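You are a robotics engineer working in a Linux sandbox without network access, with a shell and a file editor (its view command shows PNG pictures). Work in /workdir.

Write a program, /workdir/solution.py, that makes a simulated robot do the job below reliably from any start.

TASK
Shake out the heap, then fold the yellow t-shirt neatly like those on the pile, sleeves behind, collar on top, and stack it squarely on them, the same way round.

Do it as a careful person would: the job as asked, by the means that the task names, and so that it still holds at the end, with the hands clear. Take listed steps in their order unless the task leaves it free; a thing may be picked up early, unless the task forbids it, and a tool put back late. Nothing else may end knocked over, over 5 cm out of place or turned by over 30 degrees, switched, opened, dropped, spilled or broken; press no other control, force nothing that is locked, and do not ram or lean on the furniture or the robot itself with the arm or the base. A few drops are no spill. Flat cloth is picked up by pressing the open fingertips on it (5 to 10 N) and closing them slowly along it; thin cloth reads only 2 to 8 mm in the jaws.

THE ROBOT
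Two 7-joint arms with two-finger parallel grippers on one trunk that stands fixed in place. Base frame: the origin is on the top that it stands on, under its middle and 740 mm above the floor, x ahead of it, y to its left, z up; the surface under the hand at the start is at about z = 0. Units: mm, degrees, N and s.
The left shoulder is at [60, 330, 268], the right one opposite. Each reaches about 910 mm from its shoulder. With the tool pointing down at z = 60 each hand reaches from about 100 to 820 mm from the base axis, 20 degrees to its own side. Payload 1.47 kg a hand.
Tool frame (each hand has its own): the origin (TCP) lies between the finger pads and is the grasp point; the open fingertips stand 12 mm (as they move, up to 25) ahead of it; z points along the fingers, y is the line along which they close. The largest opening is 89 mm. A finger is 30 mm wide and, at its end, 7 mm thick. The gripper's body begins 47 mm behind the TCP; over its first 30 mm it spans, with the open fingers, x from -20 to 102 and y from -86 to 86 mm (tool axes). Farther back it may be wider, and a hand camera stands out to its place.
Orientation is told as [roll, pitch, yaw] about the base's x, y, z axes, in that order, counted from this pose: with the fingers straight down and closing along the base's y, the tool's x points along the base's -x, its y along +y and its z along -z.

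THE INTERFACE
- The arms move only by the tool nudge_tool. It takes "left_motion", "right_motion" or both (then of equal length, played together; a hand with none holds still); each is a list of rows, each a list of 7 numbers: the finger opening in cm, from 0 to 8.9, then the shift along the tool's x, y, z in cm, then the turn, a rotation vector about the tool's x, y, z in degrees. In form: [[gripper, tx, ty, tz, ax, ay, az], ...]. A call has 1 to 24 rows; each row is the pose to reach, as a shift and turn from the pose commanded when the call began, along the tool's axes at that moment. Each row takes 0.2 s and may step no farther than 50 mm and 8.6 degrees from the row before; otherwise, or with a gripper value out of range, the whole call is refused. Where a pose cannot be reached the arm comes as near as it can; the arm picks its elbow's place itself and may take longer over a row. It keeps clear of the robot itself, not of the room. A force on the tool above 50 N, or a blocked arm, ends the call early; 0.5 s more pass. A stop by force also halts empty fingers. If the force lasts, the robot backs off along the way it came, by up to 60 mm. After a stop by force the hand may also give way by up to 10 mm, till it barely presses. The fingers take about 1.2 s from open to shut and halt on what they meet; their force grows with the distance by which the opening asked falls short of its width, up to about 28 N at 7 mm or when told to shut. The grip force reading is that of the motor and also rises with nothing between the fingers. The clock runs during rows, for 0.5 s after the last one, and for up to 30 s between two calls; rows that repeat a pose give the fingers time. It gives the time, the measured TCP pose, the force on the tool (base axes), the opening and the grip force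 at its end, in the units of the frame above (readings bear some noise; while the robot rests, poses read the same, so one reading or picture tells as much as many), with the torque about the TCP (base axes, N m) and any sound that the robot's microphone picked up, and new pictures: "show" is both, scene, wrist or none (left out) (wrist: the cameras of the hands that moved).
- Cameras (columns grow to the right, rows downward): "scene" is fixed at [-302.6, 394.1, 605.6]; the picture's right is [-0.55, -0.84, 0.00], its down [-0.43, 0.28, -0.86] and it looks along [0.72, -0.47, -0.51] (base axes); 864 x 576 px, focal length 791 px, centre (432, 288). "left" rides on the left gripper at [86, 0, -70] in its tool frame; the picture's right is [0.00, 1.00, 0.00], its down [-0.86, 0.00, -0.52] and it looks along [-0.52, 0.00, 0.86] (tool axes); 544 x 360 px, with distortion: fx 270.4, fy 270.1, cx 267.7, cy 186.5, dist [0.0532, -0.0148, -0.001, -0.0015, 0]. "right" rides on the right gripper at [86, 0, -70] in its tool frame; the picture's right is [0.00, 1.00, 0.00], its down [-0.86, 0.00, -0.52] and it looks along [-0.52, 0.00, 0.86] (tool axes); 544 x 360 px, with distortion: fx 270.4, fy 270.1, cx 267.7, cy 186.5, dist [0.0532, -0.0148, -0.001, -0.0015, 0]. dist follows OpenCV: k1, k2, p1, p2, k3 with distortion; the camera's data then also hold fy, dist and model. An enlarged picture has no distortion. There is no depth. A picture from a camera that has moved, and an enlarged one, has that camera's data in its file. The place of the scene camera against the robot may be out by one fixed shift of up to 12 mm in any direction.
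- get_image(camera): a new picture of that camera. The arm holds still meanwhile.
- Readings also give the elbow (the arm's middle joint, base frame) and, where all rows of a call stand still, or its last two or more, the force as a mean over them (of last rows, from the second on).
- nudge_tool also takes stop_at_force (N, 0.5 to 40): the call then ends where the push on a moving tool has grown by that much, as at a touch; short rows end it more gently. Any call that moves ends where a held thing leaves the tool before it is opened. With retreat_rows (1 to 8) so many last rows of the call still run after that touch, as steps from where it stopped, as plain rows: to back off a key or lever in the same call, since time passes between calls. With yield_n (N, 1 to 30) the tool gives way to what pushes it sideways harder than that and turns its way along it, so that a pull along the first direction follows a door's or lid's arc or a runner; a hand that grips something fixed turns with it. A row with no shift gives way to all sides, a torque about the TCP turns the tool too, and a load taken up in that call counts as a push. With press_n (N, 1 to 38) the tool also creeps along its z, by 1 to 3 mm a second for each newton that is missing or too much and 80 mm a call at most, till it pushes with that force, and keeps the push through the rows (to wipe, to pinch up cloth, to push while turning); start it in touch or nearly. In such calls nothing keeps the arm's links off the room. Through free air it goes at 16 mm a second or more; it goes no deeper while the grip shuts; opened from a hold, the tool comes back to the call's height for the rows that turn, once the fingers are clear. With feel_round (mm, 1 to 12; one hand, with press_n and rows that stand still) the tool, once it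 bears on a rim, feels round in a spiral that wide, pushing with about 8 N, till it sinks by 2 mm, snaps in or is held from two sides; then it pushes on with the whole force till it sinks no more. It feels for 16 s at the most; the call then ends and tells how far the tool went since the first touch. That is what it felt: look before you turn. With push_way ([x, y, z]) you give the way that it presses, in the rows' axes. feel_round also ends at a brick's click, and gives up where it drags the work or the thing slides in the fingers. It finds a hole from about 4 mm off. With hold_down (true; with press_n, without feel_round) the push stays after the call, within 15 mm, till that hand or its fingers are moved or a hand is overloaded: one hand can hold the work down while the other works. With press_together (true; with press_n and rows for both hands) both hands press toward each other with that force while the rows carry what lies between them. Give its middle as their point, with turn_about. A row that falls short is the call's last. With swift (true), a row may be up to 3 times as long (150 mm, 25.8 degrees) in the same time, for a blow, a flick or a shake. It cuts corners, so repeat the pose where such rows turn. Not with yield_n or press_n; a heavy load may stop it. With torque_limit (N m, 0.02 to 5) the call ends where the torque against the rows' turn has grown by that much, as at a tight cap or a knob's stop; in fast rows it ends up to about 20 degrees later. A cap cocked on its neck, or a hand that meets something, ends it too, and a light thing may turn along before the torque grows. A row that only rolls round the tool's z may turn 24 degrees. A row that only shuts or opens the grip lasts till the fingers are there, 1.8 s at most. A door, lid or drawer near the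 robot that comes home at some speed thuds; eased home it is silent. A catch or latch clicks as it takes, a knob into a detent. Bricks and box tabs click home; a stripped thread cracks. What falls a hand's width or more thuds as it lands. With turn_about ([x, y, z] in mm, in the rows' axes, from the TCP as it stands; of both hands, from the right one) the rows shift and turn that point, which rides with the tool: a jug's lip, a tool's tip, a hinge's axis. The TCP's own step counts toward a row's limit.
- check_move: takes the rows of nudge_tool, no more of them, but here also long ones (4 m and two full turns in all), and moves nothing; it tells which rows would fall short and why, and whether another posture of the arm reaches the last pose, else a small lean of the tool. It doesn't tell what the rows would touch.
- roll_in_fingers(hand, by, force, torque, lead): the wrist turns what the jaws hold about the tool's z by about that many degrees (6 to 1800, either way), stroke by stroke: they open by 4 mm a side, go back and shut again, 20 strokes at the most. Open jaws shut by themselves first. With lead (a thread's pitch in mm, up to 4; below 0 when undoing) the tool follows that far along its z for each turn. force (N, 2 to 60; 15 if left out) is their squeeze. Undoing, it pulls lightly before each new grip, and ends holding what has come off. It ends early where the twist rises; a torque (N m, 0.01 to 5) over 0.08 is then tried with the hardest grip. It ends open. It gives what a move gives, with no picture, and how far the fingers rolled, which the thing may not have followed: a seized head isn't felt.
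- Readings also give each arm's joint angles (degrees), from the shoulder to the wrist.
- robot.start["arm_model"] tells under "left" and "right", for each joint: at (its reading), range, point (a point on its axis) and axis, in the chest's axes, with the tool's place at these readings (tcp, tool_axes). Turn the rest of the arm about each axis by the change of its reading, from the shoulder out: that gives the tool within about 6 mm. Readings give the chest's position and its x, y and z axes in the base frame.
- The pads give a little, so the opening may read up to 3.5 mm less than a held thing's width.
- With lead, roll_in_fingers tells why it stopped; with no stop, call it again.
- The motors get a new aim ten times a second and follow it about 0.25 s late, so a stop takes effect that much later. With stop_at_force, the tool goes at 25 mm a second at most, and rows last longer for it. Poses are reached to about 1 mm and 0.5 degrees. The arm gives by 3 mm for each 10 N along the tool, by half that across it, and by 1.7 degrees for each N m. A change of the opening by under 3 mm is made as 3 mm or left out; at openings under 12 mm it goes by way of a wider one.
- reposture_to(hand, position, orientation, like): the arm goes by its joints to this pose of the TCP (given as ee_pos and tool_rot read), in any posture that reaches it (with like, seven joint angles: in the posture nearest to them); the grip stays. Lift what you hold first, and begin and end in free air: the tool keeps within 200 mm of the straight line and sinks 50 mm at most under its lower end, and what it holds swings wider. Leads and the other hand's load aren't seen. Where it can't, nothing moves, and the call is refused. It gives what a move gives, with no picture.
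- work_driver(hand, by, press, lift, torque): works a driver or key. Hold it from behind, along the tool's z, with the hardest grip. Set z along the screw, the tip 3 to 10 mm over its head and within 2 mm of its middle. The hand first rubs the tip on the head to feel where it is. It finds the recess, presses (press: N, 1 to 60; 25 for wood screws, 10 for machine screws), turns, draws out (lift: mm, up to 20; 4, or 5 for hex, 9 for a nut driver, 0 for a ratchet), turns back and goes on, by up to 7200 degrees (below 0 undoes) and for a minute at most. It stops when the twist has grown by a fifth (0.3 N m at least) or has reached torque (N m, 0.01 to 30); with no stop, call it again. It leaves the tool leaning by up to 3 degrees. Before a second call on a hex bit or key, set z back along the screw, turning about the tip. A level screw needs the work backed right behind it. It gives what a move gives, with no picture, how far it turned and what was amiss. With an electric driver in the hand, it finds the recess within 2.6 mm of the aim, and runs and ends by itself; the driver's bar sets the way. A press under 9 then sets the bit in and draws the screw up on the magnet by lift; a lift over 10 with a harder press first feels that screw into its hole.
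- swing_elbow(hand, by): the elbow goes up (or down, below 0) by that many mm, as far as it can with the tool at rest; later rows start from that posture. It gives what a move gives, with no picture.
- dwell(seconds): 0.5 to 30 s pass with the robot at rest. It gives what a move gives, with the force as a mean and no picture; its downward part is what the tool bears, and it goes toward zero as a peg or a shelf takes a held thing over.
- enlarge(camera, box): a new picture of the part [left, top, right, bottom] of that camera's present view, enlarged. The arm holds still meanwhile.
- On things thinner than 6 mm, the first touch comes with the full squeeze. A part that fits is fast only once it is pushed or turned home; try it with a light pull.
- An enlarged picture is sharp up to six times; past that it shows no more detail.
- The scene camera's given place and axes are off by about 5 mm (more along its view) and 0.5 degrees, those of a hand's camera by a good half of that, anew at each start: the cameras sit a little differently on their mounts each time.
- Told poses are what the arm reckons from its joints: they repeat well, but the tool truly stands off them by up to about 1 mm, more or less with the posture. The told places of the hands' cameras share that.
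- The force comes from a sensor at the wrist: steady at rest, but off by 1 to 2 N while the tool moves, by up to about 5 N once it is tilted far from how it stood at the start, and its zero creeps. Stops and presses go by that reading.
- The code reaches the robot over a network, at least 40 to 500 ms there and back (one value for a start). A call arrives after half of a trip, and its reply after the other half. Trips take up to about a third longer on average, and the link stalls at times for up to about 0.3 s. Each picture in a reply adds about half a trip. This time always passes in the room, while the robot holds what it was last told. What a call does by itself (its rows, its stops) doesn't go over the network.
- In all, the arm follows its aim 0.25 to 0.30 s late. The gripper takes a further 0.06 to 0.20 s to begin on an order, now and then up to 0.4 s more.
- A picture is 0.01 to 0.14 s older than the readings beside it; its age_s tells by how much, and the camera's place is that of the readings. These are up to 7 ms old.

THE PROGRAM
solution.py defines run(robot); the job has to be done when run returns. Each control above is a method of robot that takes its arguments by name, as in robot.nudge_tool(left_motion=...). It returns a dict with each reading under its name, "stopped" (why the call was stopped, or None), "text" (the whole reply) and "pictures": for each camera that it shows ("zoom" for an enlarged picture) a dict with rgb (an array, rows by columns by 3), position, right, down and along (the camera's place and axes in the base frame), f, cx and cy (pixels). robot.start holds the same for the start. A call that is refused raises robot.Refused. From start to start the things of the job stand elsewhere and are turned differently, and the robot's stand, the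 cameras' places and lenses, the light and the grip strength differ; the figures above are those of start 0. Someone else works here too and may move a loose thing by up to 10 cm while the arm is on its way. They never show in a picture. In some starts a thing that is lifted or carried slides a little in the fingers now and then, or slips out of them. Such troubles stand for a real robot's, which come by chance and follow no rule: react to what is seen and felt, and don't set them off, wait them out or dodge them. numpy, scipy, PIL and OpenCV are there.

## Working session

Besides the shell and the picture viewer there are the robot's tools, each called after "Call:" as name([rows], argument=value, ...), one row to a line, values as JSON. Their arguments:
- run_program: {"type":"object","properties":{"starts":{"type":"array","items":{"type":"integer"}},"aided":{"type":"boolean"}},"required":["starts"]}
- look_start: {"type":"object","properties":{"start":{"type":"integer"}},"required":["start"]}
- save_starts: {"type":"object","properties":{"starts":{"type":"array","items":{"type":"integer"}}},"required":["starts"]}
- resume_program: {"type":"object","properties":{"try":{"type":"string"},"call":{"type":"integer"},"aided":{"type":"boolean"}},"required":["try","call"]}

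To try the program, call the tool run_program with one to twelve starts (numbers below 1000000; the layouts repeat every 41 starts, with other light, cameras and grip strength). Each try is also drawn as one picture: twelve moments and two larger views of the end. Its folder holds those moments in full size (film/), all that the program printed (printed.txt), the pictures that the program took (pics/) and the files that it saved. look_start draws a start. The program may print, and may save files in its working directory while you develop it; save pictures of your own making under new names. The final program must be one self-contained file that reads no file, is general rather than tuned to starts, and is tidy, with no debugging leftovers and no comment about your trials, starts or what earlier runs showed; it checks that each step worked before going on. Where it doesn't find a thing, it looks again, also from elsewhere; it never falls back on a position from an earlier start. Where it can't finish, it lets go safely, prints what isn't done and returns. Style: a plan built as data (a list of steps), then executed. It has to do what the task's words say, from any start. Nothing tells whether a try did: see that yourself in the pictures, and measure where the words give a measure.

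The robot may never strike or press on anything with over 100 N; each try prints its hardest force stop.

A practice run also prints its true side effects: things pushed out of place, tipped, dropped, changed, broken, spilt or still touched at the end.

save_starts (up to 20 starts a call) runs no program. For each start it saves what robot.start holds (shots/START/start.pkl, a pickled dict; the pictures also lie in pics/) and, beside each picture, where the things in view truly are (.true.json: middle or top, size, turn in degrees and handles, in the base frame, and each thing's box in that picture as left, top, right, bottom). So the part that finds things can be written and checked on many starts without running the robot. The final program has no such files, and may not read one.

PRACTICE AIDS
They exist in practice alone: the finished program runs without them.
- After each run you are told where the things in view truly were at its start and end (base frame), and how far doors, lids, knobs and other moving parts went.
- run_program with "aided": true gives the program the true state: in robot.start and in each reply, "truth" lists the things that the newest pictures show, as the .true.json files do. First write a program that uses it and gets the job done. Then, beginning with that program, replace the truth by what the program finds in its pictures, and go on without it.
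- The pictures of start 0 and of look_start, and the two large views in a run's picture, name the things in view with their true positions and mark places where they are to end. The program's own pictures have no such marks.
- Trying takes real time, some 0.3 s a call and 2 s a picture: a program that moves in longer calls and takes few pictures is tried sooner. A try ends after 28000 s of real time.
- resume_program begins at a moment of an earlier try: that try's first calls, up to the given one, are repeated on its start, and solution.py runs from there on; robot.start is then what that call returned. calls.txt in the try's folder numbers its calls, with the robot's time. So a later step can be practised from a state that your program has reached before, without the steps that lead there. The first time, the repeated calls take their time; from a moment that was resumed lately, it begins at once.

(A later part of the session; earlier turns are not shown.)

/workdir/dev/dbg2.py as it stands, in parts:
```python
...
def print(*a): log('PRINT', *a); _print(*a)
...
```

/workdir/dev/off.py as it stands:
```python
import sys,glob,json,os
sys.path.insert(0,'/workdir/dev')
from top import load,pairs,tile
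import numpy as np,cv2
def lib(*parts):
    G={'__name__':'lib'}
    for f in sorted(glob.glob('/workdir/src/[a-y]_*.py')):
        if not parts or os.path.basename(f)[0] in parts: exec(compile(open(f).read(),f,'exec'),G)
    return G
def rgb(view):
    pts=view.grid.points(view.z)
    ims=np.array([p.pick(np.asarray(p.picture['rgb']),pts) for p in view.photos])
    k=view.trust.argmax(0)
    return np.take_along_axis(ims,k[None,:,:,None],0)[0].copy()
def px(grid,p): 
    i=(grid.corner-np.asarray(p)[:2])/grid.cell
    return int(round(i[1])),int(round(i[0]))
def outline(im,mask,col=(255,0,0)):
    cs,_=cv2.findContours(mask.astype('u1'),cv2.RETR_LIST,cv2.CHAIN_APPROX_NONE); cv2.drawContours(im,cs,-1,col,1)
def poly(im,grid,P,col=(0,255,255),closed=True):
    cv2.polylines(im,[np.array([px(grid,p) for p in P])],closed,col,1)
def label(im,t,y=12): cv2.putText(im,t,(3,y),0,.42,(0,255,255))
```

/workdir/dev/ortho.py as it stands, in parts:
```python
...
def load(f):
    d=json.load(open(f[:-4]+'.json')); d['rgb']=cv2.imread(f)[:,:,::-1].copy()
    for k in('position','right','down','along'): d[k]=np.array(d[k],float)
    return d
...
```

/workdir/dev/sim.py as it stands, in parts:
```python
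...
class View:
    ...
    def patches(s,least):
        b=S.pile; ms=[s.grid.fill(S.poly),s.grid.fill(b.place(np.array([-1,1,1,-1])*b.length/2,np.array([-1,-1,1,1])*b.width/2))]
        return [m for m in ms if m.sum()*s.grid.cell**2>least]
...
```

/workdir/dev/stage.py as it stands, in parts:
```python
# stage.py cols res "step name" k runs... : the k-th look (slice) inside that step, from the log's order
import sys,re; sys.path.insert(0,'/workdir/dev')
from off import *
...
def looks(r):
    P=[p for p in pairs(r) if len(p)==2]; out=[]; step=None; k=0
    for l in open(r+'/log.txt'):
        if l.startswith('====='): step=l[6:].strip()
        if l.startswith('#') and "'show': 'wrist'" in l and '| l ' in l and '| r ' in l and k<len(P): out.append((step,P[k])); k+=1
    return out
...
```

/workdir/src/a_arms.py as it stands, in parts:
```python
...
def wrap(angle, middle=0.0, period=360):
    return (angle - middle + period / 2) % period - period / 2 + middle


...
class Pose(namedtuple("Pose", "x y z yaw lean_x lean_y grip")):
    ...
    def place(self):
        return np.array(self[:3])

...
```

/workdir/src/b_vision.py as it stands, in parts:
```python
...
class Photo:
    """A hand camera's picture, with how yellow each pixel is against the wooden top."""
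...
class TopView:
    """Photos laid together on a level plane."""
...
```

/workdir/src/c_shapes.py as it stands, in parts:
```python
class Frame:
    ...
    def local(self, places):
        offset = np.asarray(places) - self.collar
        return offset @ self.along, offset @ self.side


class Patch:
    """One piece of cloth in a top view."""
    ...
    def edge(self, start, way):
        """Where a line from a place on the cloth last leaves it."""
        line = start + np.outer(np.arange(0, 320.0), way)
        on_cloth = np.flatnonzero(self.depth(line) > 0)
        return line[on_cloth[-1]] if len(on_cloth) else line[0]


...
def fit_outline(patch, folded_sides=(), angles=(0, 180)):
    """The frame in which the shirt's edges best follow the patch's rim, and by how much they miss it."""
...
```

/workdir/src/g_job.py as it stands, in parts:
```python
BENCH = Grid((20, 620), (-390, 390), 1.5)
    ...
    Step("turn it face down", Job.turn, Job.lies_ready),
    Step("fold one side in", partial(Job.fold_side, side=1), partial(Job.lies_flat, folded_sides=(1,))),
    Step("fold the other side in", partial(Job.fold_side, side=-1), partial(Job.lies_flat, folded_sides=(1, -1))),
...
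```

View /workdir/pics/a.jpg

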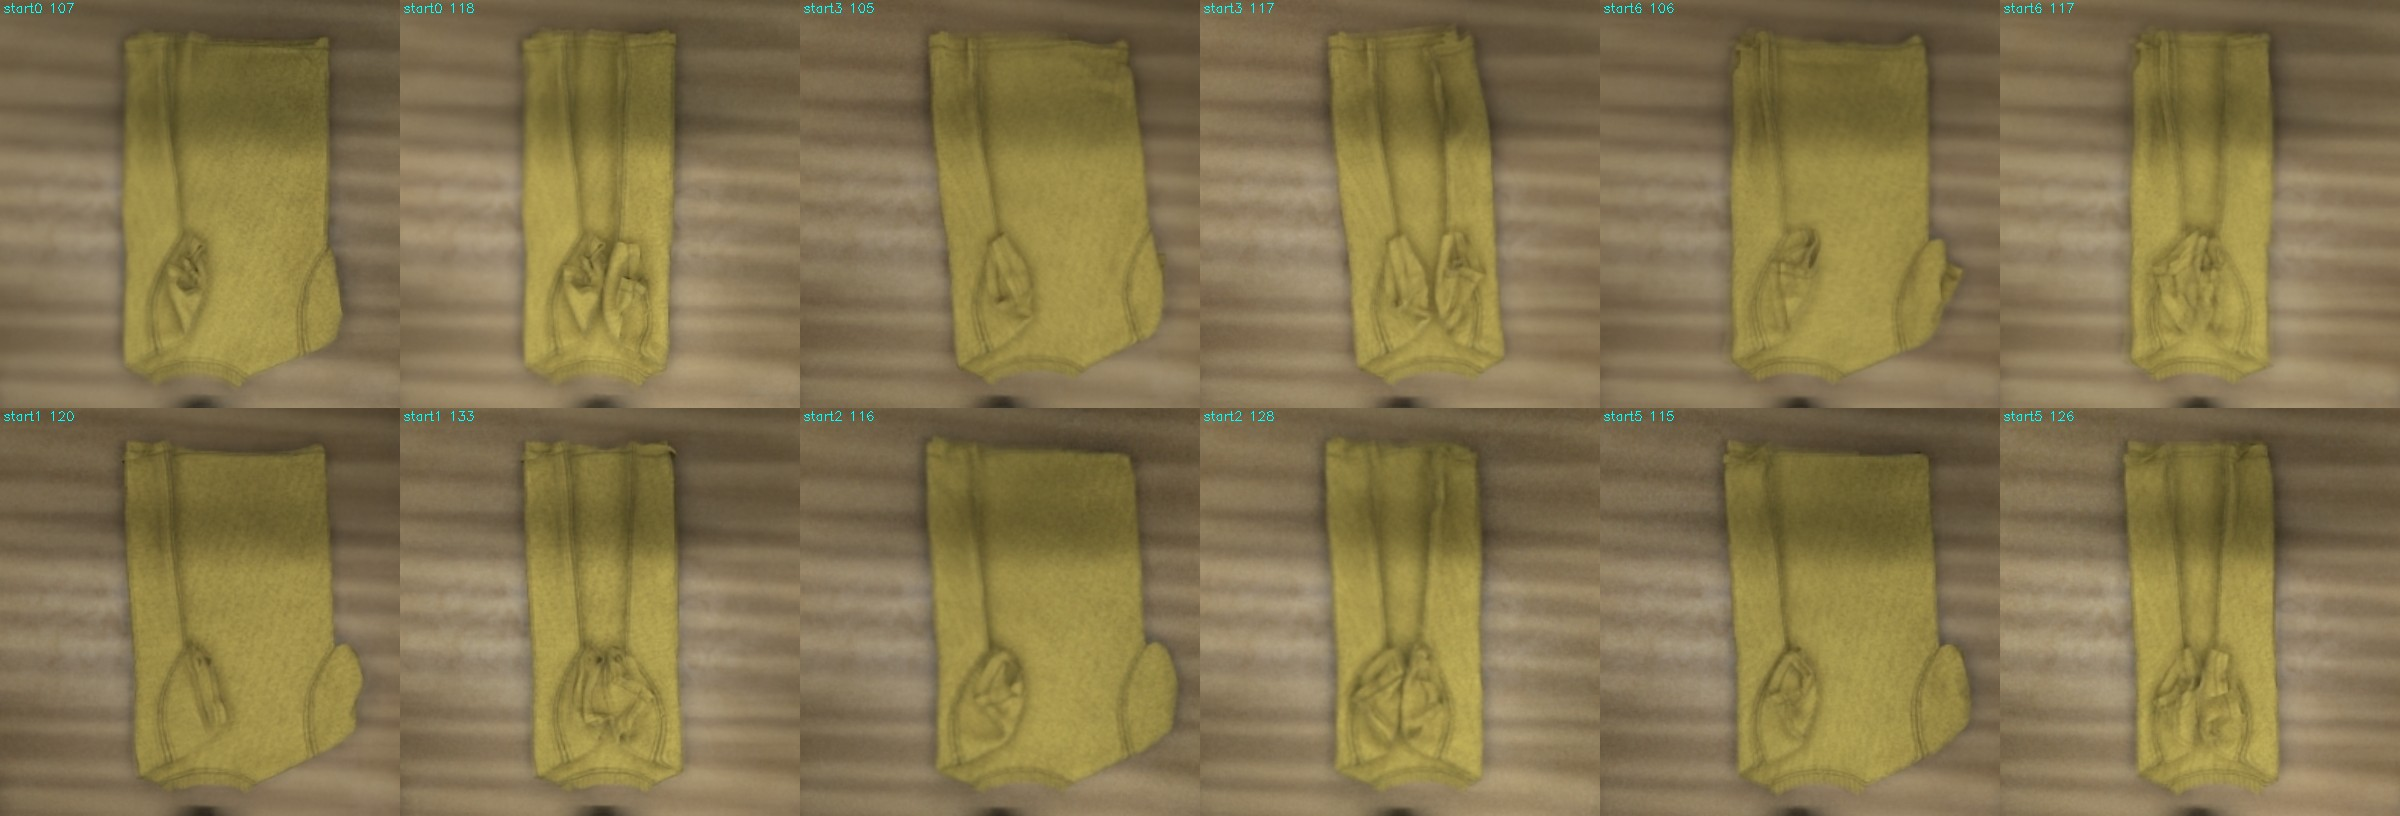

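```bash
cd /workdir; for n in 4 8 11 18 9; do echo "-- $n"; grep -E "=====| e-([7-9][0-9]|1[0-9][0-9]) " runs/032_start$n/log.txt | grep -B1 " e-" | grep -v "^--" | cut -c1-250; done; echo; grep -h -i "block" runs/0[0-2]*/log.txt | grep STOP | cut -c1-420 | head -8
```

```text
-- 4
===== spread the shirt
#37 [580s t=88.3] nudge   | l [131, 130, 118] [6, 0, 90] F[-0.2, -0.2, 0.1] w45.1 e-17 j64,-46,1,173,8,56,-29 | r [129, -132, 119] [6, 0, 90] F[0.2, 0.0, -0.3] w44.5 e-100 j43,-50,26,172,28,62,135
-- 8
===== spread the shirt
#35 [488s t=75.0] nudge   | l [130, 133, 119] [8, 0, 90] F[0.2, 0.0, -0.2] w44.8 e-63 j51,-47,14,172,20,60,-41 | r [130, -132, 120] [8, 0, 89] F[0.3, 0.3, 0.3] w45.2 e-93 j43,-49,23,171,27,63,135
===== turn it face down
#75 [1121s t=166.1] nudge   | l [129, 135, 119] [8, 0, 90] F[0.3, 0.0, -0.6] w44.8 e-37 j59,-47,5,173,13,58,-34 | r [130, -136, 119] [8, 0, 90] F[0.1, -0.5, 0.2] w45.2 e-99 j42,-50,24,172,28,63,133
-- 11
===== spread the shirt
#37 [460s t=75.9] nudge   | l [130, 135, 118] [8, 0, 90] F[0.1, 0.0, 0.6] w45.2 e-47 j56,-47,9,173,16,59,-37 | r [130, -135, 118] [8, 0, 90] F[-0.1, 0.3, 0.3] w45.2 e-96 j43,-50,24,172,28,63,134
-- 18
===== spread the shirt
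#36 [580s t=84.6] nudge   | l [130, 126, 119] [4, 0, 90] F[0.0, -0.1, -0.3] w45.5 e-53 j56,-48,14,173,17,57,-35 | r [130, -127, 118] [4, 0, 90] F[-0.1, 0.3, 0.2] w44.4 e-97 j44,-50,27,172,28,60,138
-- 9
===== spread the shirt
#35 [463s t=77.5] nudge   | l [130, 131, 119] [6, 0, 90] F[-0.2, -0.2, 0.4] w45.3 e-57 j54,-48,13,173,18,58,-37 | r [130, -130, 118] [6, 0, 90] F[-0.3, 0.0, -0.1] w45.0 e-92 j45,-50,24,172,27,61,136

#76 [1267s t=179.7] nudge  STOP stopped in row 6 (right hand): the arm was blocked (forearm on something outside); the commanded pose is now the measured one | r [67, -585, 317] [2, -21, 98] F[0.1, 0.2, -1.5] w4.5 e-76 j-32,124,19
```

```bash
cd /workdir; grep -i "STOP" runs/0[0-3]*/log.txt | grep -v "left the tool" | grep -iv "has grown\|stop_at_force" | cut -c1-400 | head -12; grep -il "blocked" runs/*/* 2>/dev/null | head
```

```text
runs/007_start4/log.txt:[2s t=3.1]  stop=None | l [349.9, 200.3, 250.8] [0.2, 0.0, 60.0] F[-0.2, -0.2, -0.3] w40.0 | r [350.8, -499.5, 299.7] [-0.2, -0.1, -59.9] F[0.5, -0.5, -0.1] w40.3
runs/007_start4/log.txt:{'stopped': None, 'text': 'every row is in reach', 'every row is in reach': '', 'pictures': {}}
runs/007_start4/log.txt:{'stopped': None, 'text': 'every row is in reach', 'every row is in reach': '', 'pictures': {}}
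runs/007_start8/log.txt:[2s t=2.2]  stop=None | l [349.9, 200.1, 249.7] [0.2, -0.1, 60.0] F[0.0, 0.1, 0.2] w40.5 | r [349.3, -501.6, 300.0] [-0.1, 0.3, -59.9] F[0.3, 0.0, -0.1] w39.5
runs/007_start8/log.txt:{'stopped': None, 'text': 'every row is in reach', 'every row is in reach': '', 'pictures': {}}
runs/007_start8/log.txt:{'stopped': None, 'text': 'every row is in reach', 'every row is in reach': '', 'pictures': {}}
runs/007_start9/log.txt:[2s t=3.1]  stop=None | l [350.3, 200.1, 249.7] [-0.1, -0.2, 59.8] F[-0.1, 0.0, -0.2] w40.0 | r [349.8, -499.3, 300.0] [0.0, -0.3, -60.1] F[0.1, 0.2, -0.1] w39.7
runs/007_start9/log.txt:{'stopped': None, 'text': 'every row is in reach', 'every row is in reach': '', 'pictures': {}}
runs/007_start9/log.txt:{'stopped': None, 'text': 'every row is in reach', 'every row is in reach': '', 'pictures': {}}
runs/008_start0/log.txt:[3s t=2.1] look stop=None | l [330.3, 109.0, 439.7] [0.1, 25.9, 0.0] F[-0.3, -0.5, -0.1] w88.8 | r [330.3, -110.1, 440.1] [0.1, 25.7, -0.1] F[-0.2, -0.3, -0.4] w88.8
runs/008_start0/log.txt:[4s t=4.7]  stop=None | l [299.3, 250.2, 300.4] [-0.2, -0.2, 30.2] F[0.1, -0.1, -0.1] w88.8 | r [299.1, -249.6, 300.5] [0.0, 0.5, -29.8] F[0.1, 0.2, 0.3] w88.8
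runs/008_start0/log.txt:[8s t=7.2] over stop=None | l [301.9, 97.4, 29.2] [0.9, 0.4, 60.1] F[-0.7, -0.4, 3.3] w45.6 | r [299.3, -250.1, 300.4] [-0.1, 0.2, -29.8] F[0.0, 0.0, 0.2] w88.8
runs/005_start0/printed.txt
runs/008_start4/log.txt
runs/008_start8/log.txt
runs/011_start4/log.txt
runs/011_start4/printed.txt
```

```bash
cd /workdir; grep -ih "blocked" runs/005_start0/printed.txt runs/008_start{4,8}/log.txt | cut -c1-520 | head; grep -B2 -A2 -i blocked runs/008_start4/log.txt | cut -c1-330 | head -12; python dev/stage.py 6 1.25 "side in|in half" " 1,3" runs/032_start{4,11,18,26,0,6,1,2,5}
```

```text
[5s t=7.2]  stop=stopped in row 5 (right hand): the arm was blocked (hand on something outside); the commanded pose is now the measured one | l [478.8, 272.0, 418.8] [0.0, 31.2, 0.2] F[0.0, -0.1, 0.0] w88.8 | r [466.4, -272.5, 418.8] [-0.3, 31.5, -0.4] F[0.0, 0.0, -0.4] w88.8
[219s t=26.0] lay stop=stopped in row 3 (left hand): the arm was blocked (upper arm on something outside); the commanded pose is now the measured one | l [239.9, 193.9, 361.2] [0.7, -0.3, 90.1] F[-0.3, -1.4, -0.2] w3.5 | r [238.4, -192.3, 362.6] [-0.9, -0.9, -89.5] F[0.2, 1.0, -0.4] w6.4
     ['hardest press of base, trunk or arm so far: 31 N', 'stops so far: 1', 'stopped in row 3 (left hand): the arm was blocked (upper arm on something outside); the commanded pose is now the measured one']
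[169s t=20.9] lay stop=stopped in row 3 (left hand): the arm was blocked (upper arm on something outside); the commanded pose is now the measured one | l [242.2, 198.8, 367.9] [0.4, -0.3, 90.0] F[0.3, -1.4, -0.3] w6.1 | r [240.6, -202.9, 366.5] [-0.5, -0.4, -90.1] F[0.3, 1.4, -0.6] w2.9
     ['stops so far: 1', 'stopped in row 3 (left hand): the arm was blocked (upper arm on something outside); the commanded pose is now the measured one']
       [23.3, -43.1, 5.7, 123.7, 4.1, 99.1, -61.7] [56.7, -43.4, -12.1, 123.1, -8.3, 100.6, -43.9] [-91.0, 389.1, 517.9] [-21.2, -473.0, 516.2]
    truth [[266.0, -192.0, 116.0], [278.0, 112.0, 114.0], [261.0, 195.0, 383.0], [259.0, -191.0, 374.0]] neck [254.0, -18.0, 259.0] open 0.15 top 396.0
[219s t=26.0] lay stop=stopped in row 3 (left hand): the arm was blocked (upper arm on something outside); the commanded pose is now the measured one | l [239.9, 193.9, 361.2] [0.7, -0.3, 90.1] F[-0.3, -1.4, -0.2] w3.5 | r [238.4, -192.3, 362.6] [-0.9, -0.9, -89.5] F[0.2, 1.0, -0.4] w6.4
       [31.1, -48.0, 3.2, 133.1, 2.6, 95.6, -56.4] [56.1, -48.5, -10.0, 132.4, -7.5, 96.9, -41.7] [-98.0, 422.1, 503.0] [-35.9, -489.2, 500.9]
     ['hardest press of base, trunk or arm so far: 31 N', 'stops so far: 1', 'stopped in row 3 (left hand): the arm was blocked (upper arm on something outside); the commanded pose is now the measured one']
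    truth [[241.0, -193.0, 79.0], [251.0, 110.0, 72.0], [240.0, 194.0, 342.0], [237.0, -190.0, 336.0]] neck [239.0, -19.0, 218.0] open 0.13 top 355.0
[253s t=28.0] open stop=None | l [239.9, 193.7, 360.8] [0.8, -0.3, 90.0] F[-0.4, -0.1, 0.1] w45.1 | r [238.4, -192.2, 362.6] [-0.9, -0.9, -89.6] F[0.4, -0.4, -0.1] w45.1
```

View /workdir/pics/a.jpg

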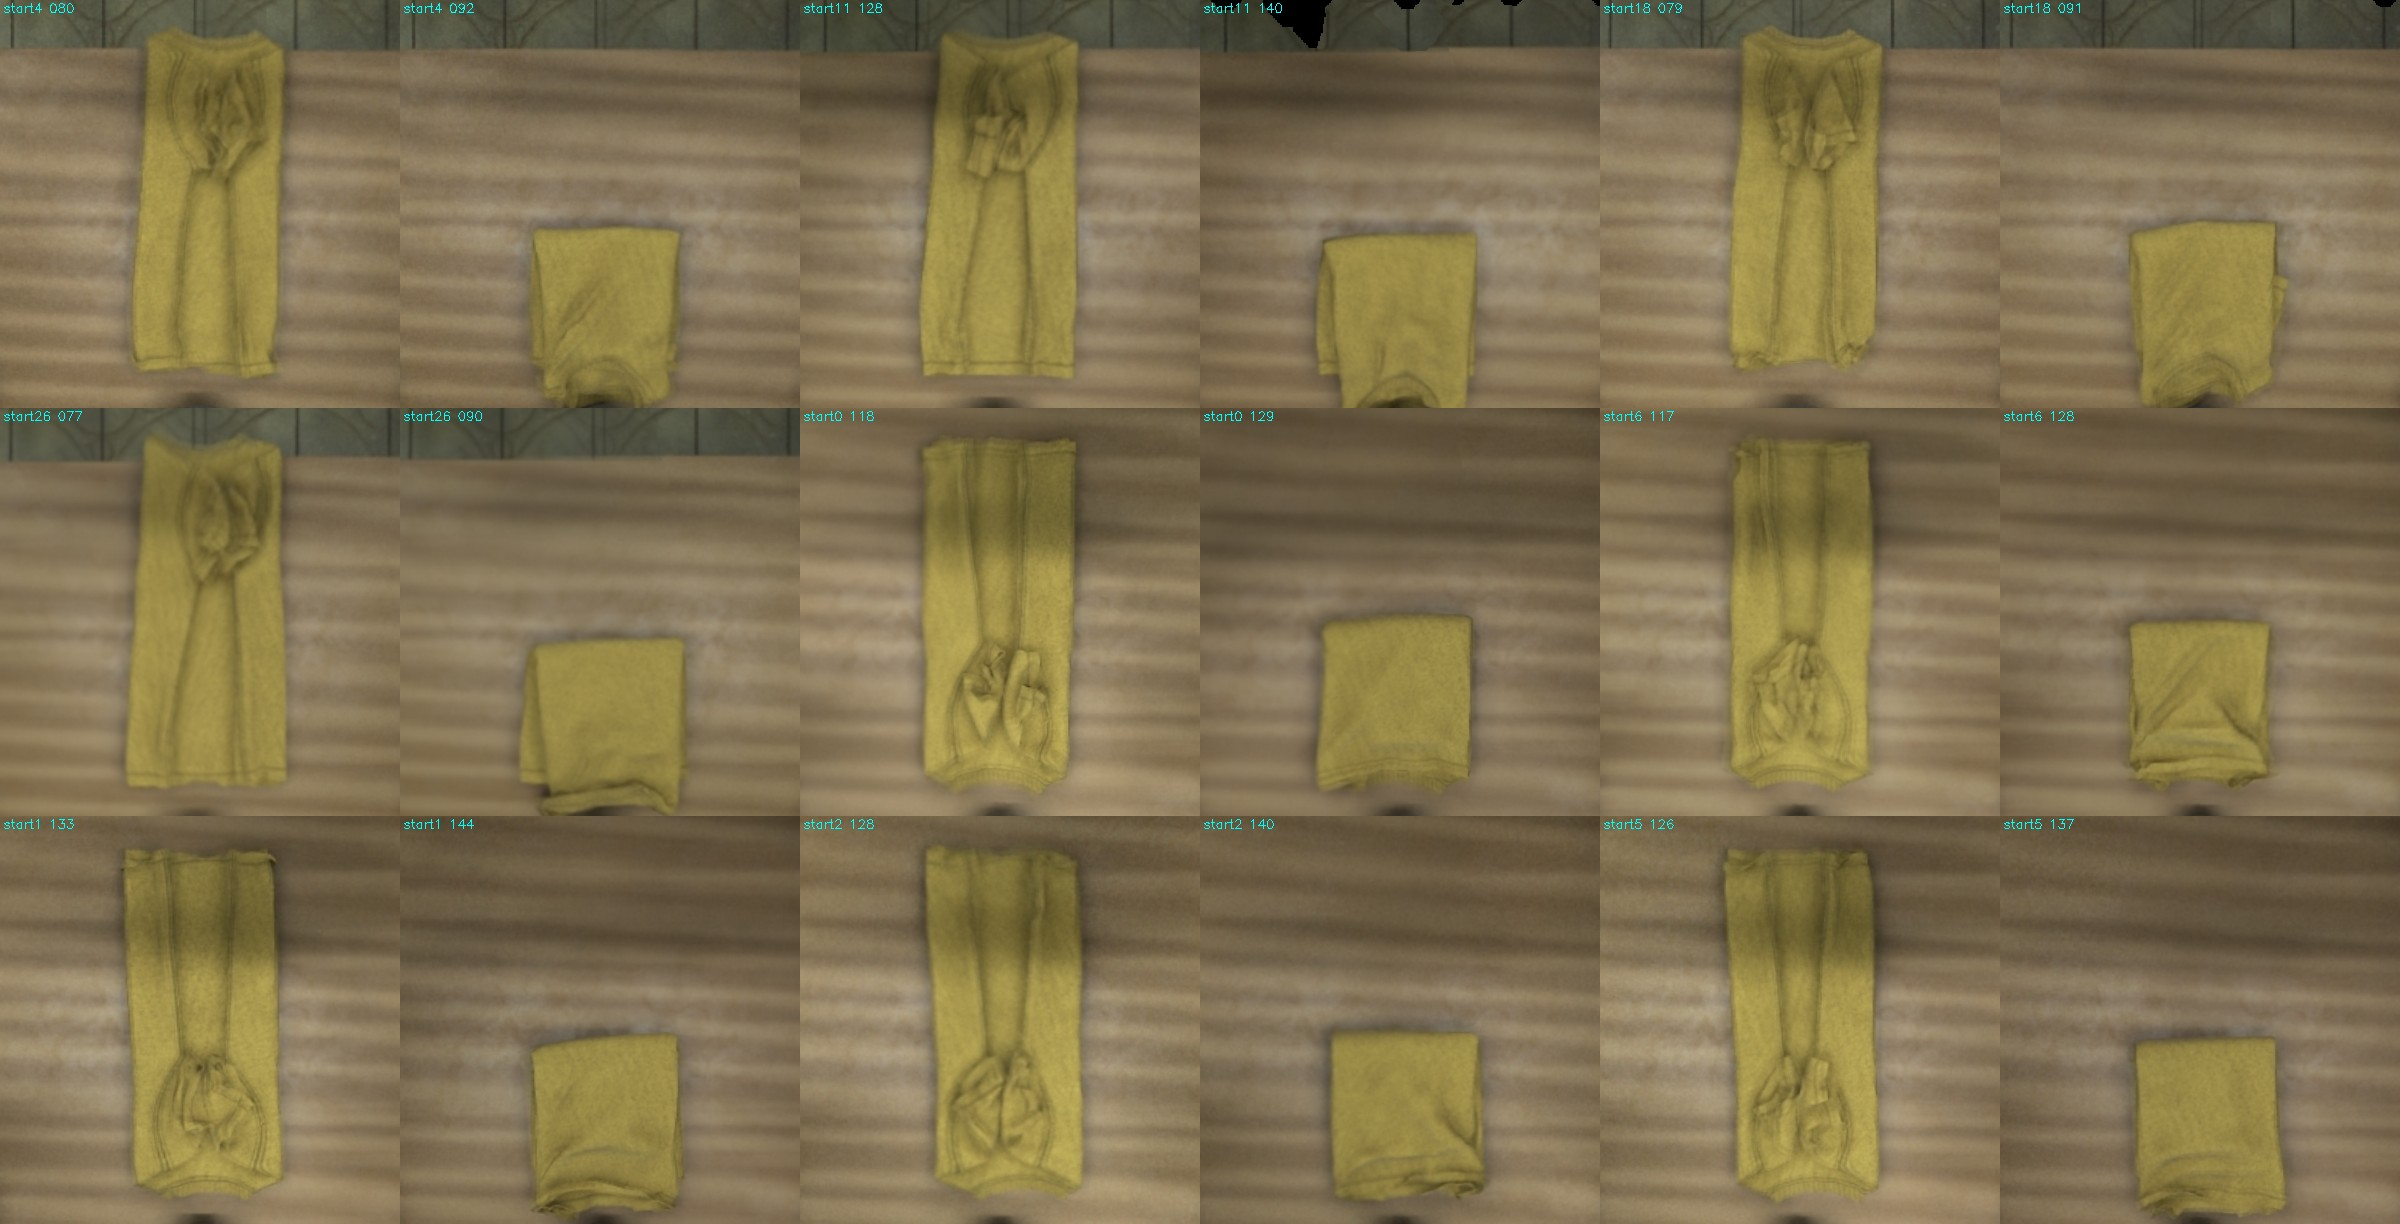

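```bash
cd /workdir; cat > dev/strips.py <<'E'
# strips.py runs... : edges of the strip against the flat shirt's frame
import sys; sys.path.insert(0,'/workdir/dev')
from stage import *
for r in sys.argv[1:]:
    L=looks(r); k=[i for i,(s,p) in enumerate(L) if 'one side' in s]
    if not k: continue
    k=k[-1]
    def patch(p,z):
        v=TopView([Photo(load(f)) for f in p],BENCH,z); return min((Patch(v,m) for m in v.patches(12000)),key=lambda p:abs(p.middle[1]))
    P0=patch(L[k-1][1],3); F,_=fit_outline(P0); US=(50,110,170,250,330,400)
    def edges(P,s): return [int(round(s*F.local(P.edge(F.place(u),s*F.side))[1])) for u in US]
    P1=patch(L[k][1],8); P2=patch(L[k+1][1],8)
    u=F.local(P2.rim)[0]
    print(r[9:],np.round(F.collar),round(wrap(F.angle,90)),'flat',edges(P0,1)[1::4],edges(P0,-1)[1::4],'| 1st',edges(P1,1),'other',edges(P1,-1)[-1],'| 2nd',edges(P2,1)[1::4],edges(P2,-1),'u',round(u.min()),round(u.max()))
E
python dev/strips.py runs/032_*
```

```text
start0 [84.  2.] 0 flat [188, 159] [175, 161] | 1st [93, 92, 91, 94, 93, 91] other 161 | 2nd [92, 96] [84, 85, 88, 91, 91, 94] u -1 437
start1 [82. -7.] 1 flat [200, 162] [189, 160] | 1st [86, 86, 85, 90, 93, 93] other 158 | 2nd [88, 93] [95, 93, 91, 93, 95, 92] u 1 436
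start11 [523.   5.] 180 flat [230, 164] [207, 163] | 1st [92, 91, 90, 94, 97, 94] other 160 | 2nd [99, 94] [71, 77, 80, 88, 96, 94] u 5 433
start18 [528.  -8.] 180 flat [191, 155] [195, 156] | 1st [88, 87, 84, 88, 87, 76] other 154 | 2nd [91, 79] [78, 79, 83, 90, 92, 90] u 6 429
start2 [ 83. -19.] 2 flat [205, 168] [203, 159] | 1st [95, 92, 90, 93, 98, 97] other 159 | 2nd [93, 99] [84, 86, 86, 88, 92, 90] u 3 441
start26 [525.   3.] 181 flat [209, 160] [205, 161] | 1st [101, 97, 96, 100, 101, 100] other 159 | 2nd [99, 102] [67, 73, 78, 82, 90, 95] u 2 436
start3 [ 87. -34.] 4 flat [230, 165] [176, 153] | 1st [85, 87, 86, 93, 97, 96] other 151 | 2nd [87, 96] [96, 95, 95, 95, 93, 84] u 0 437
start4 [526. -12.] 179 flat [187, 154] [202, 158] | 1st [88, 90, 88, 90, 93, 86] other 158 | 2nd [93, 85] [76, 77, 81, 83, 88, 86] u 4 434
start5 [ 81. -13.] 2 flat [195, 165] [202, 160] | 1st [89, 88, 87, 91, 95, 97] other 158 | 2nd [89, 96] [84, 85, 85, 84, 88, 85] u 1 437
start6 [83.  0.] 0 flat [193, 153] [189, 158] | 1st [84, 86, 85, 87, 84, 83] other 156 | 2nd [88, 81] [84, 82, 83, 88, 88, 83] u 3 436
start8 [528.   6.] 181 flat [198, 154] [200, 160] | 1st [94, 92, 90, 89, 84, 69] other 159 | 2nd [93, 71] [82, 85, 88, 91, 98, 100] u 5 432
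start9 [525.   5.] 181 flat [195, 159] [203, 161] | 1st [89, 88, 88, 91, 92, 90] other 161 | 2nd [91, 88] [83, 85, 85, 89, 92, 91] u 9 432
```

```bash
cd /workdir && ls && wc -l src/* dev/*.py && cat src/a_arms.py
```

```text
dev
pics
runs
shots
solution.py
src
start0
   280 src/a_arms.py
   101 src/b_vision.py
    93 src/c_shapes.py
   193 src/d_hands.py
   180 src/e_pile.py
   172 src/f_folder.py
   214 src/g_job.py
     8 dev/aid1.py
    83 dev/base0.py
    12 dev/chroma.py
    82 dev/dbg.py
    31 dev/dbg2.py
   193 dev/e1.py
    61 dev/e2.py
   135 dev/e3.py
    59 dev/e4.py
    44 dev/e5.py
    71 dev/e6.py
    61 dev/e7.py
    52 dev/fake.py
    36 dev/kin.py
    11 dev/looks.py
    22 dev/off.py
     5 dev/only_pile.py
    35 dev/ortho.py
    11 dev/p1.py
     8 dev/pv.py
    11 dev/rgbview.py
    14 dev/roomview.py
     9 dev/sheet.py
    44 dev/sim.py
    24 dev/stage.py
    33 dev/stagemap.py
    14 dev/strips.py
     9 dev/sv.py
    10 dev/t1.py
    11 dev/t2.py
    21 dev/t3.py
    19 dev/t4.py
    32 dev/top.py
    20 dev/why.py
  2524 total
"""Shakes out a heaped t-shirt, folds it and stacks it on a pile of folded ones.

Lengths are in mm, angles in degrees and forces in N, all in the base frame.
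"""
from collections import namedtuple
from contextlib import suppress
from functools import partial

import cv2
import numpy as np
from scipy import ndimage, optimize
from scipy.spatial.transform import Rotation

HANDS = ("left", "right")
SIDE = {"left": 1, "right": -1}
OTHER = {"left": "right", "right": "left"}
SHOULDER = {hand: np.array([60.0, 330.0 * SIDE[hand]]) for hand in HANDS}
DOWN = np.diag([-1.0, 1.0, -1.0])
YAW_MIDDLE = 140
MAX_ROWS = 24
OPEN = 89
WORKPLACE_X = (-180, 630)


class Setback(Exception):
    """A step did not work; the shirt has to be looked at again."""


def heading(angle):
    return np.array([np.cos(np.radians(angle)), np.sin(np.radians(angle))])


def angle_of(vector):
    return np.degrees(np.arctan2(vector[1], vector[0]))


def unit(vector):
    return np.asarray(vector, float) / max(np.linalg.norm(vector), 1e-9)


def across(vector):
    return np.array([-vector[1], vector[0]])


def wrap(angle, middle=0.0, period=360):
    return (angle - middle + period / 2) % period - period / 2 + middle


def finger_reach(opening):
    """How far the fingertips stand ahead of the TCP at this opening."""
    return np.sqrt(55.0**2 - ((opening - 18) / 2) ** 2) - 30


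class Pose(namedtuple("Pose", "x y z yaw lean_x lean_y grip")):
    """A hand's pose: the lean tips the wrist toward that horizontal direction."""

    @classmethod
    def at(cls, xy, z, yaw, lean=(0, 0), grip=0):
        return cls(xy[0], xy[1], z, yaw, lean[0], lean[1], grip)

    @property
    def xy(self):
        return np.array(self[:2])

    @property
    def place(self):
        return np.array(self[:3])

    @property
    def lean(self):
        return np.array(self[4:6])

    @property
    def axes(self):
        tip = Rotation.from_rotvec([-self.lean_y, self.lean_x, 0], degrees=True)
        return (tip * Rotation.from_euler("z", self.yaw, degrees=True)).as_matrix() @ DOWN

    def but(self, xy=None, lean=None, **fields):
        if xy is not None:
            fields.update(x=xy[0], y=xy[1])
        if lean is not None:
            fields.update(lean_x=lean[0], lean_y=lean[1])
        return self._replace(**fields)

    def raised(self, by):
        return self._replace(z=self.z + by)


class Arm:
    """One arm's geometry, to foresee its postures and the room that it takes up."""

    HAND_BALLS = np.array([[86, 0, -70, 27], [60, 0, -105, 15], [0, 28, -75, 38], [0, -28, -75, 38], [0, 0, -130, 50],
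                           [0, 0, -195, 52], [0, 0, -262, 55], [0, 0, -25, 20], [0, 0, -25, 20]], float)
    ARM_RADII = [62, 52, 52, 58, 96]
    RADII = np.r_[HAND_BALLS[:, 3], ARM_RADII]

    def __init__(self, model, chest):
        self.zero, self.limits = np.array(model["at"]), np.array(model["range"])
        self.points = np.array(model["point"]) + chest
        self.spins = np.array([unit(axis) for axis in model["axis"]])
        self.skews = np.cross(np.eye(3), self.spins[:, None])
        self.tcp, self.tool = np.array(model["tcp"]) + chest, np.array(model["tool_axes"]).T

    def chain(self, joints):
        """The tool's place and axes, and each joint's point and axis."""
        turn, shift, points, spins = np.eye(3), np.zeros(3), [], []
        for angle, point, spin, skew in zip(np.radians(joints - self.zero), self.points, self.spins, self.skews):
            points.append(turn @ point + shift)
            spins.append(turn @ spin)
            turn = turn @ (np.eye(3) + np.sin(angle) * skew + (1 - np.cos(angle)) * skew @ skew)
            shift = points[-1] - turn @ point
        return turn @ self.tcp + shift, turn @ self.tool, np.array(points), np.array(spins)

    def step(self, joints, goal_place, goal_axes, elbow_lift=0.0):
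        """The least change of the joints toward a tool pose, with a swing that raises the elbow."""
        place, axes, points, spins = self.chain(joints)
        error = np.r_[(goal_place - place) / 1000, np.cross(axes.T, goal_axes.T).sum(0) / 2]
        rates = np.hstack([np.cross(spins, place - points) / 1000, spins]).T
        swing = elbow_lift * np.r_[np.cross(spins[:3], points[3] - points[:3])[:, 2] / 1000, np.zeros(4)]
        change = swing + rates.T @ np.linalg.solve(rates @ rates.T + 1e-5 * np.eye(6), error - rates @ swing)
        return joints + np.degrees(change), points, spins

    def elbow_raised(self, joints):
        place, axes = self.chain(joints)[:2]
        for _ in range(40):
            joints = self.step(joints, place, axes, 2.0)[0]
        return joints

    def solve(self, joints, pose, elbow_lift=0.0):
        """The joints that reach a pose, starting from a rough guess."""
        for _ in range(30):
            change = self.step(joints, pose.place, pose.axes, elbow_lift)[0] - joints
            joints = joints + change * min(1, 15 / max(np.abs(change).max(), 1e-9))
        return joints

    def balls(self, joints, grip):
        """The middles of the balls that cover the hand, the forearm and the elbow."""
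        place, axes, points, spins = self.chain(joints)
        hand = self.HAND_BALLS[:, :3].copy()
        hand[-2:, 1] = grip / 2 + 22, -grip / 2 - 22
        wrist, elbow = points[4], points[3]
        forearm = spins[4] * np.sign(spins[4] @ (elbow - wrist))
        return np.vstack([place + hand @ axes.T, wrist + np.outer([0, 90, 180, 270], forearm), elbow])

    def follow(self, joints, track):
        """The joints at a track's end, the balls that cover the arm along it, and its least distance from a stop."""
        balls, slack = [], np.inf
        for pose in track:
            goal = pose.axes
            joints = self.step(self.step(joints, pose.place, goal)[0], pose.place, goal)[0]
            slack = min(slack, (joints - self.limits[:, 0]).min(), (self.limits[:, 1] - joints).min())
            balls.append(self.balls(joints, pose.grip))
        return joints, np.array(balls), slack


def fixed_balls():
    """The camera pole with its bracket, and the arms' feet and shoulders, as (x, y, z, radius)."""
    pole = [[0, 0, 20, 52], [35, 0, 65, 35]] + [[-0.25 * z, 0, 70 + z, 30] for z in range(0, 700, 50)]
    feet = [[*SHOULDER[hand], z, radius] for hand in HANDS for z, radius in ((30, 64), (110, 58), (190, 60), (268, 85))]
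    return np.array(pole + feet, float)


def room_left(balls):
    """The least gap between the arms, and from them to the trunk, the table and the bounds of the workplace."""
    fixed, radii = fixed_balls(), Arm.RADII
    left, right = balls["left"], balls["right"]
    gaps = [(np.linalg.norm(left[:, :, None] - right[:, None], axis=3) - radii[:, None] - radii).min()]
    for arm in (left, right):
        hand = arm[:, :len(Arm.HAND_BALLS)]
        gaps += [(np.linalg.norm(hand[:, :, None] - fixed[:, :3], axis=3) - Arm.HAND_BALLS[:, 3:] - fixed[:, 3]).min(),
                 (arm[..., 0] - radii).min() - WORKPLACE_X[0], WORKPLACE_X[1] - (arm[..., 0] + radii).max(),
                 (hand[:, 0, 2] - radii[0]).min()]
    return min(gaps)


class Arms:
    """Moves the hands along way points given in the base frame."""

    def __init__(self, robot):
        self.robot = robot
        self.reply = robot.start
        self.arm = {hand: Arm(robot.start["arm_model"][hand], robot.start["chest position"]) for hand in HANDS}
        self.pose = {}
        for hand in HANDS:
            width = self.width(hand)
            self.read_pose(hand, YAW_MIDDLE * SIDE[hand], min(width, OPEN) if width > 20 else 0)

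    def width(self, hand):
        return self.reply[hand + "_width"]

    def read_pose(self, hand, yaw_near, grip):
        """Takes the commanded pose from the readings, allowing for the arm's give."""
        axes = Rotation.from_euler("xyz", self.reply[hand + "_tool_rot"], degrees=True).as_matrix() @ DOWN
        place = np.array(self.reply[hand + "_ee_pos"], float)
        force = np.array(self.reply[hand + "_force"], float)
        if np.linalg.norm(force) > 4:
            place -= 0.15 * (force + axes[:, 2] * (force @ axes[:, 2]))
        lean = -unit(axes[:2, 2]) * np.degrees(np.arccos(np.clip(-axes[2, 2], -1, 1)))
        spin = Pose(0, 0, 0, 0, *lean, 0).axes @ DOWN
        yaw = angle_of((spin.T @ axes @ DOWN)[:2, 0])
        self.pose[hand] = Pose(*place, wrap(yaw, yaw_near), *lean, grip)

    def joints(self, hand):
        return np.array(self.reply[hand + "_joint angles"], float)

    def rows(self, hand, poses):
        start, rows, last = self.pose[hand], [], np.zeros(3)
        back = start.axes.T
        for pose in poses:
            turn = Rotation.from_matrix(back @ pose.axes).as_rotvec(degrees=True)
            last = min(turn, turn - 360 * unit(turn), key=lambda option: np.linalg.norm(option - last))
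            rows.append([float(pose.grip) / 10, *(back @ (pose.place - start.place) / 10).tolist(), *last.tolist()])
        return rows

    def divide(self, ways, step, turn, starts=None):
        """Cuts the hands' way points into rows that they pass together."""
        tracks = {hand: [(starts or self.pose)[hand]] for hand in ways}
        for goals in zip(*ways.values()):
            legs = [(np.array(tracks[hand][-1]), np.array(goal)) for hand, goal in zip(ways, goals)]
            count = max(max(np.linalg.norm((b - a)[:3]) / step, np.linalg.norm((b - a)[3:6]) / turn) for a, b in legs)
            count = max(1, int(np.ceil(count)))
            for hand, (a, b) in zip(ways, legs):
                tracks[hand] += [Pose(*(a + (b - a) * k / count)[:6], b[6]) for k in range(1, count + 1)]
        return {hand: track[1:] for hand, track in tracks.items()}

    def room(self, *stages, postures=None):
        """The least gap on these ways, with the elbows raised between stages; a joint near its stop counts as one.

        A hand with a posture, (pose, joints), starts from there.
        """
        poses, joints, gaps = dict(self.pose), {hand: self.joints(hand) for hand in HANDS}, []
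        for hand, posture in (postures or {}).items():
            poses[hand], joints[hand] = posture
        for number, ways in enumerate(stages):
            tracks, balls = self.divide(ways, 45, 14, poses), {}
            for hand in HANDS:
                if number and hand in ways:
                    joints[hand] = self.arm[hand].elbow_raised(joints[hand])
                track = tracks.get(hand, [poses[hand]])
                joints[hand], balls[hand], slack = self.arm[hand].follow(joints[hand], track)
                poses[hand] = track[-1]
                gaps += [12 + 2 * slack] if hand in ways else []
            gaps.append(room_left(balls))
        return min(gaps)

    def raise_elbow(self, hand):
        arm, joints = self.arm[hand], self.joints(hand)
        if np.linalg.norm(arm.chain(arm.elbow_raised(joints))[2][3] - arm.chain(joints)[2][3]) > 25:
            self.reply = self.robot.swing_elbow(hand=hand, by=200)
            self.read_pose(hand, self.pose[hand].yaw, self.pose[hand].grip)

    def reachable(self, ways):
        tracks = self.divide(ways, 1e4, 60)
        motion = {hand + "_motion": self.rows(hand, track) for hand, track in tracks.items()}
        try:
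            return "fall short" not in self.robot.check_move(**motion)["text"]
        except self.robot.Refused:
            return False

    def play(self, tracks, **options):
        motion = {hand + "_motion": self.rows(hand, track) for hand, track in tracks.items()}
        self.reply = self.robot.nudge_tool(**motion, **options)
        for hand, track in tracks.items():
            self.read_pose(hand, track[-1].yaw, track[-1].grip)

    def move(self, ways, step=45, turn=7.5, show="none", **options):
        """Follows the way points; raises Setback if the hands do not get there."""
        tracks = self.divide(ways, step, turn)
        count = len(next(iter(tracks.values())))
        for part in np.array_split(np.arange(count), -(-count // MAX_ROWS)):
            piece = {hand: track[part[0]:part[-1] + 1] for hand, track in tracks.items()}
            shown = show if part[-1] == count - 1 else "none"
            self.play(piece, show=shown, **options)
            if "left the tool" in (self.reply["stopped"] or "") and all(track[-1].grip for track in piece.values()):
                self.play(self.divide({hand: track[-1:] for hand, track in piece.items()}, step, turn), show=shown, **options)
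            if self.reply["stopped"]:
                raise Setback(self.reply["stopped"])
            for hand, track in piece.items():
                if np.linalg.norm(self.pose[hand].place - track[-1].place) > 10:
                    raise Setback(f"the {hand} hand did not reach its place")
```

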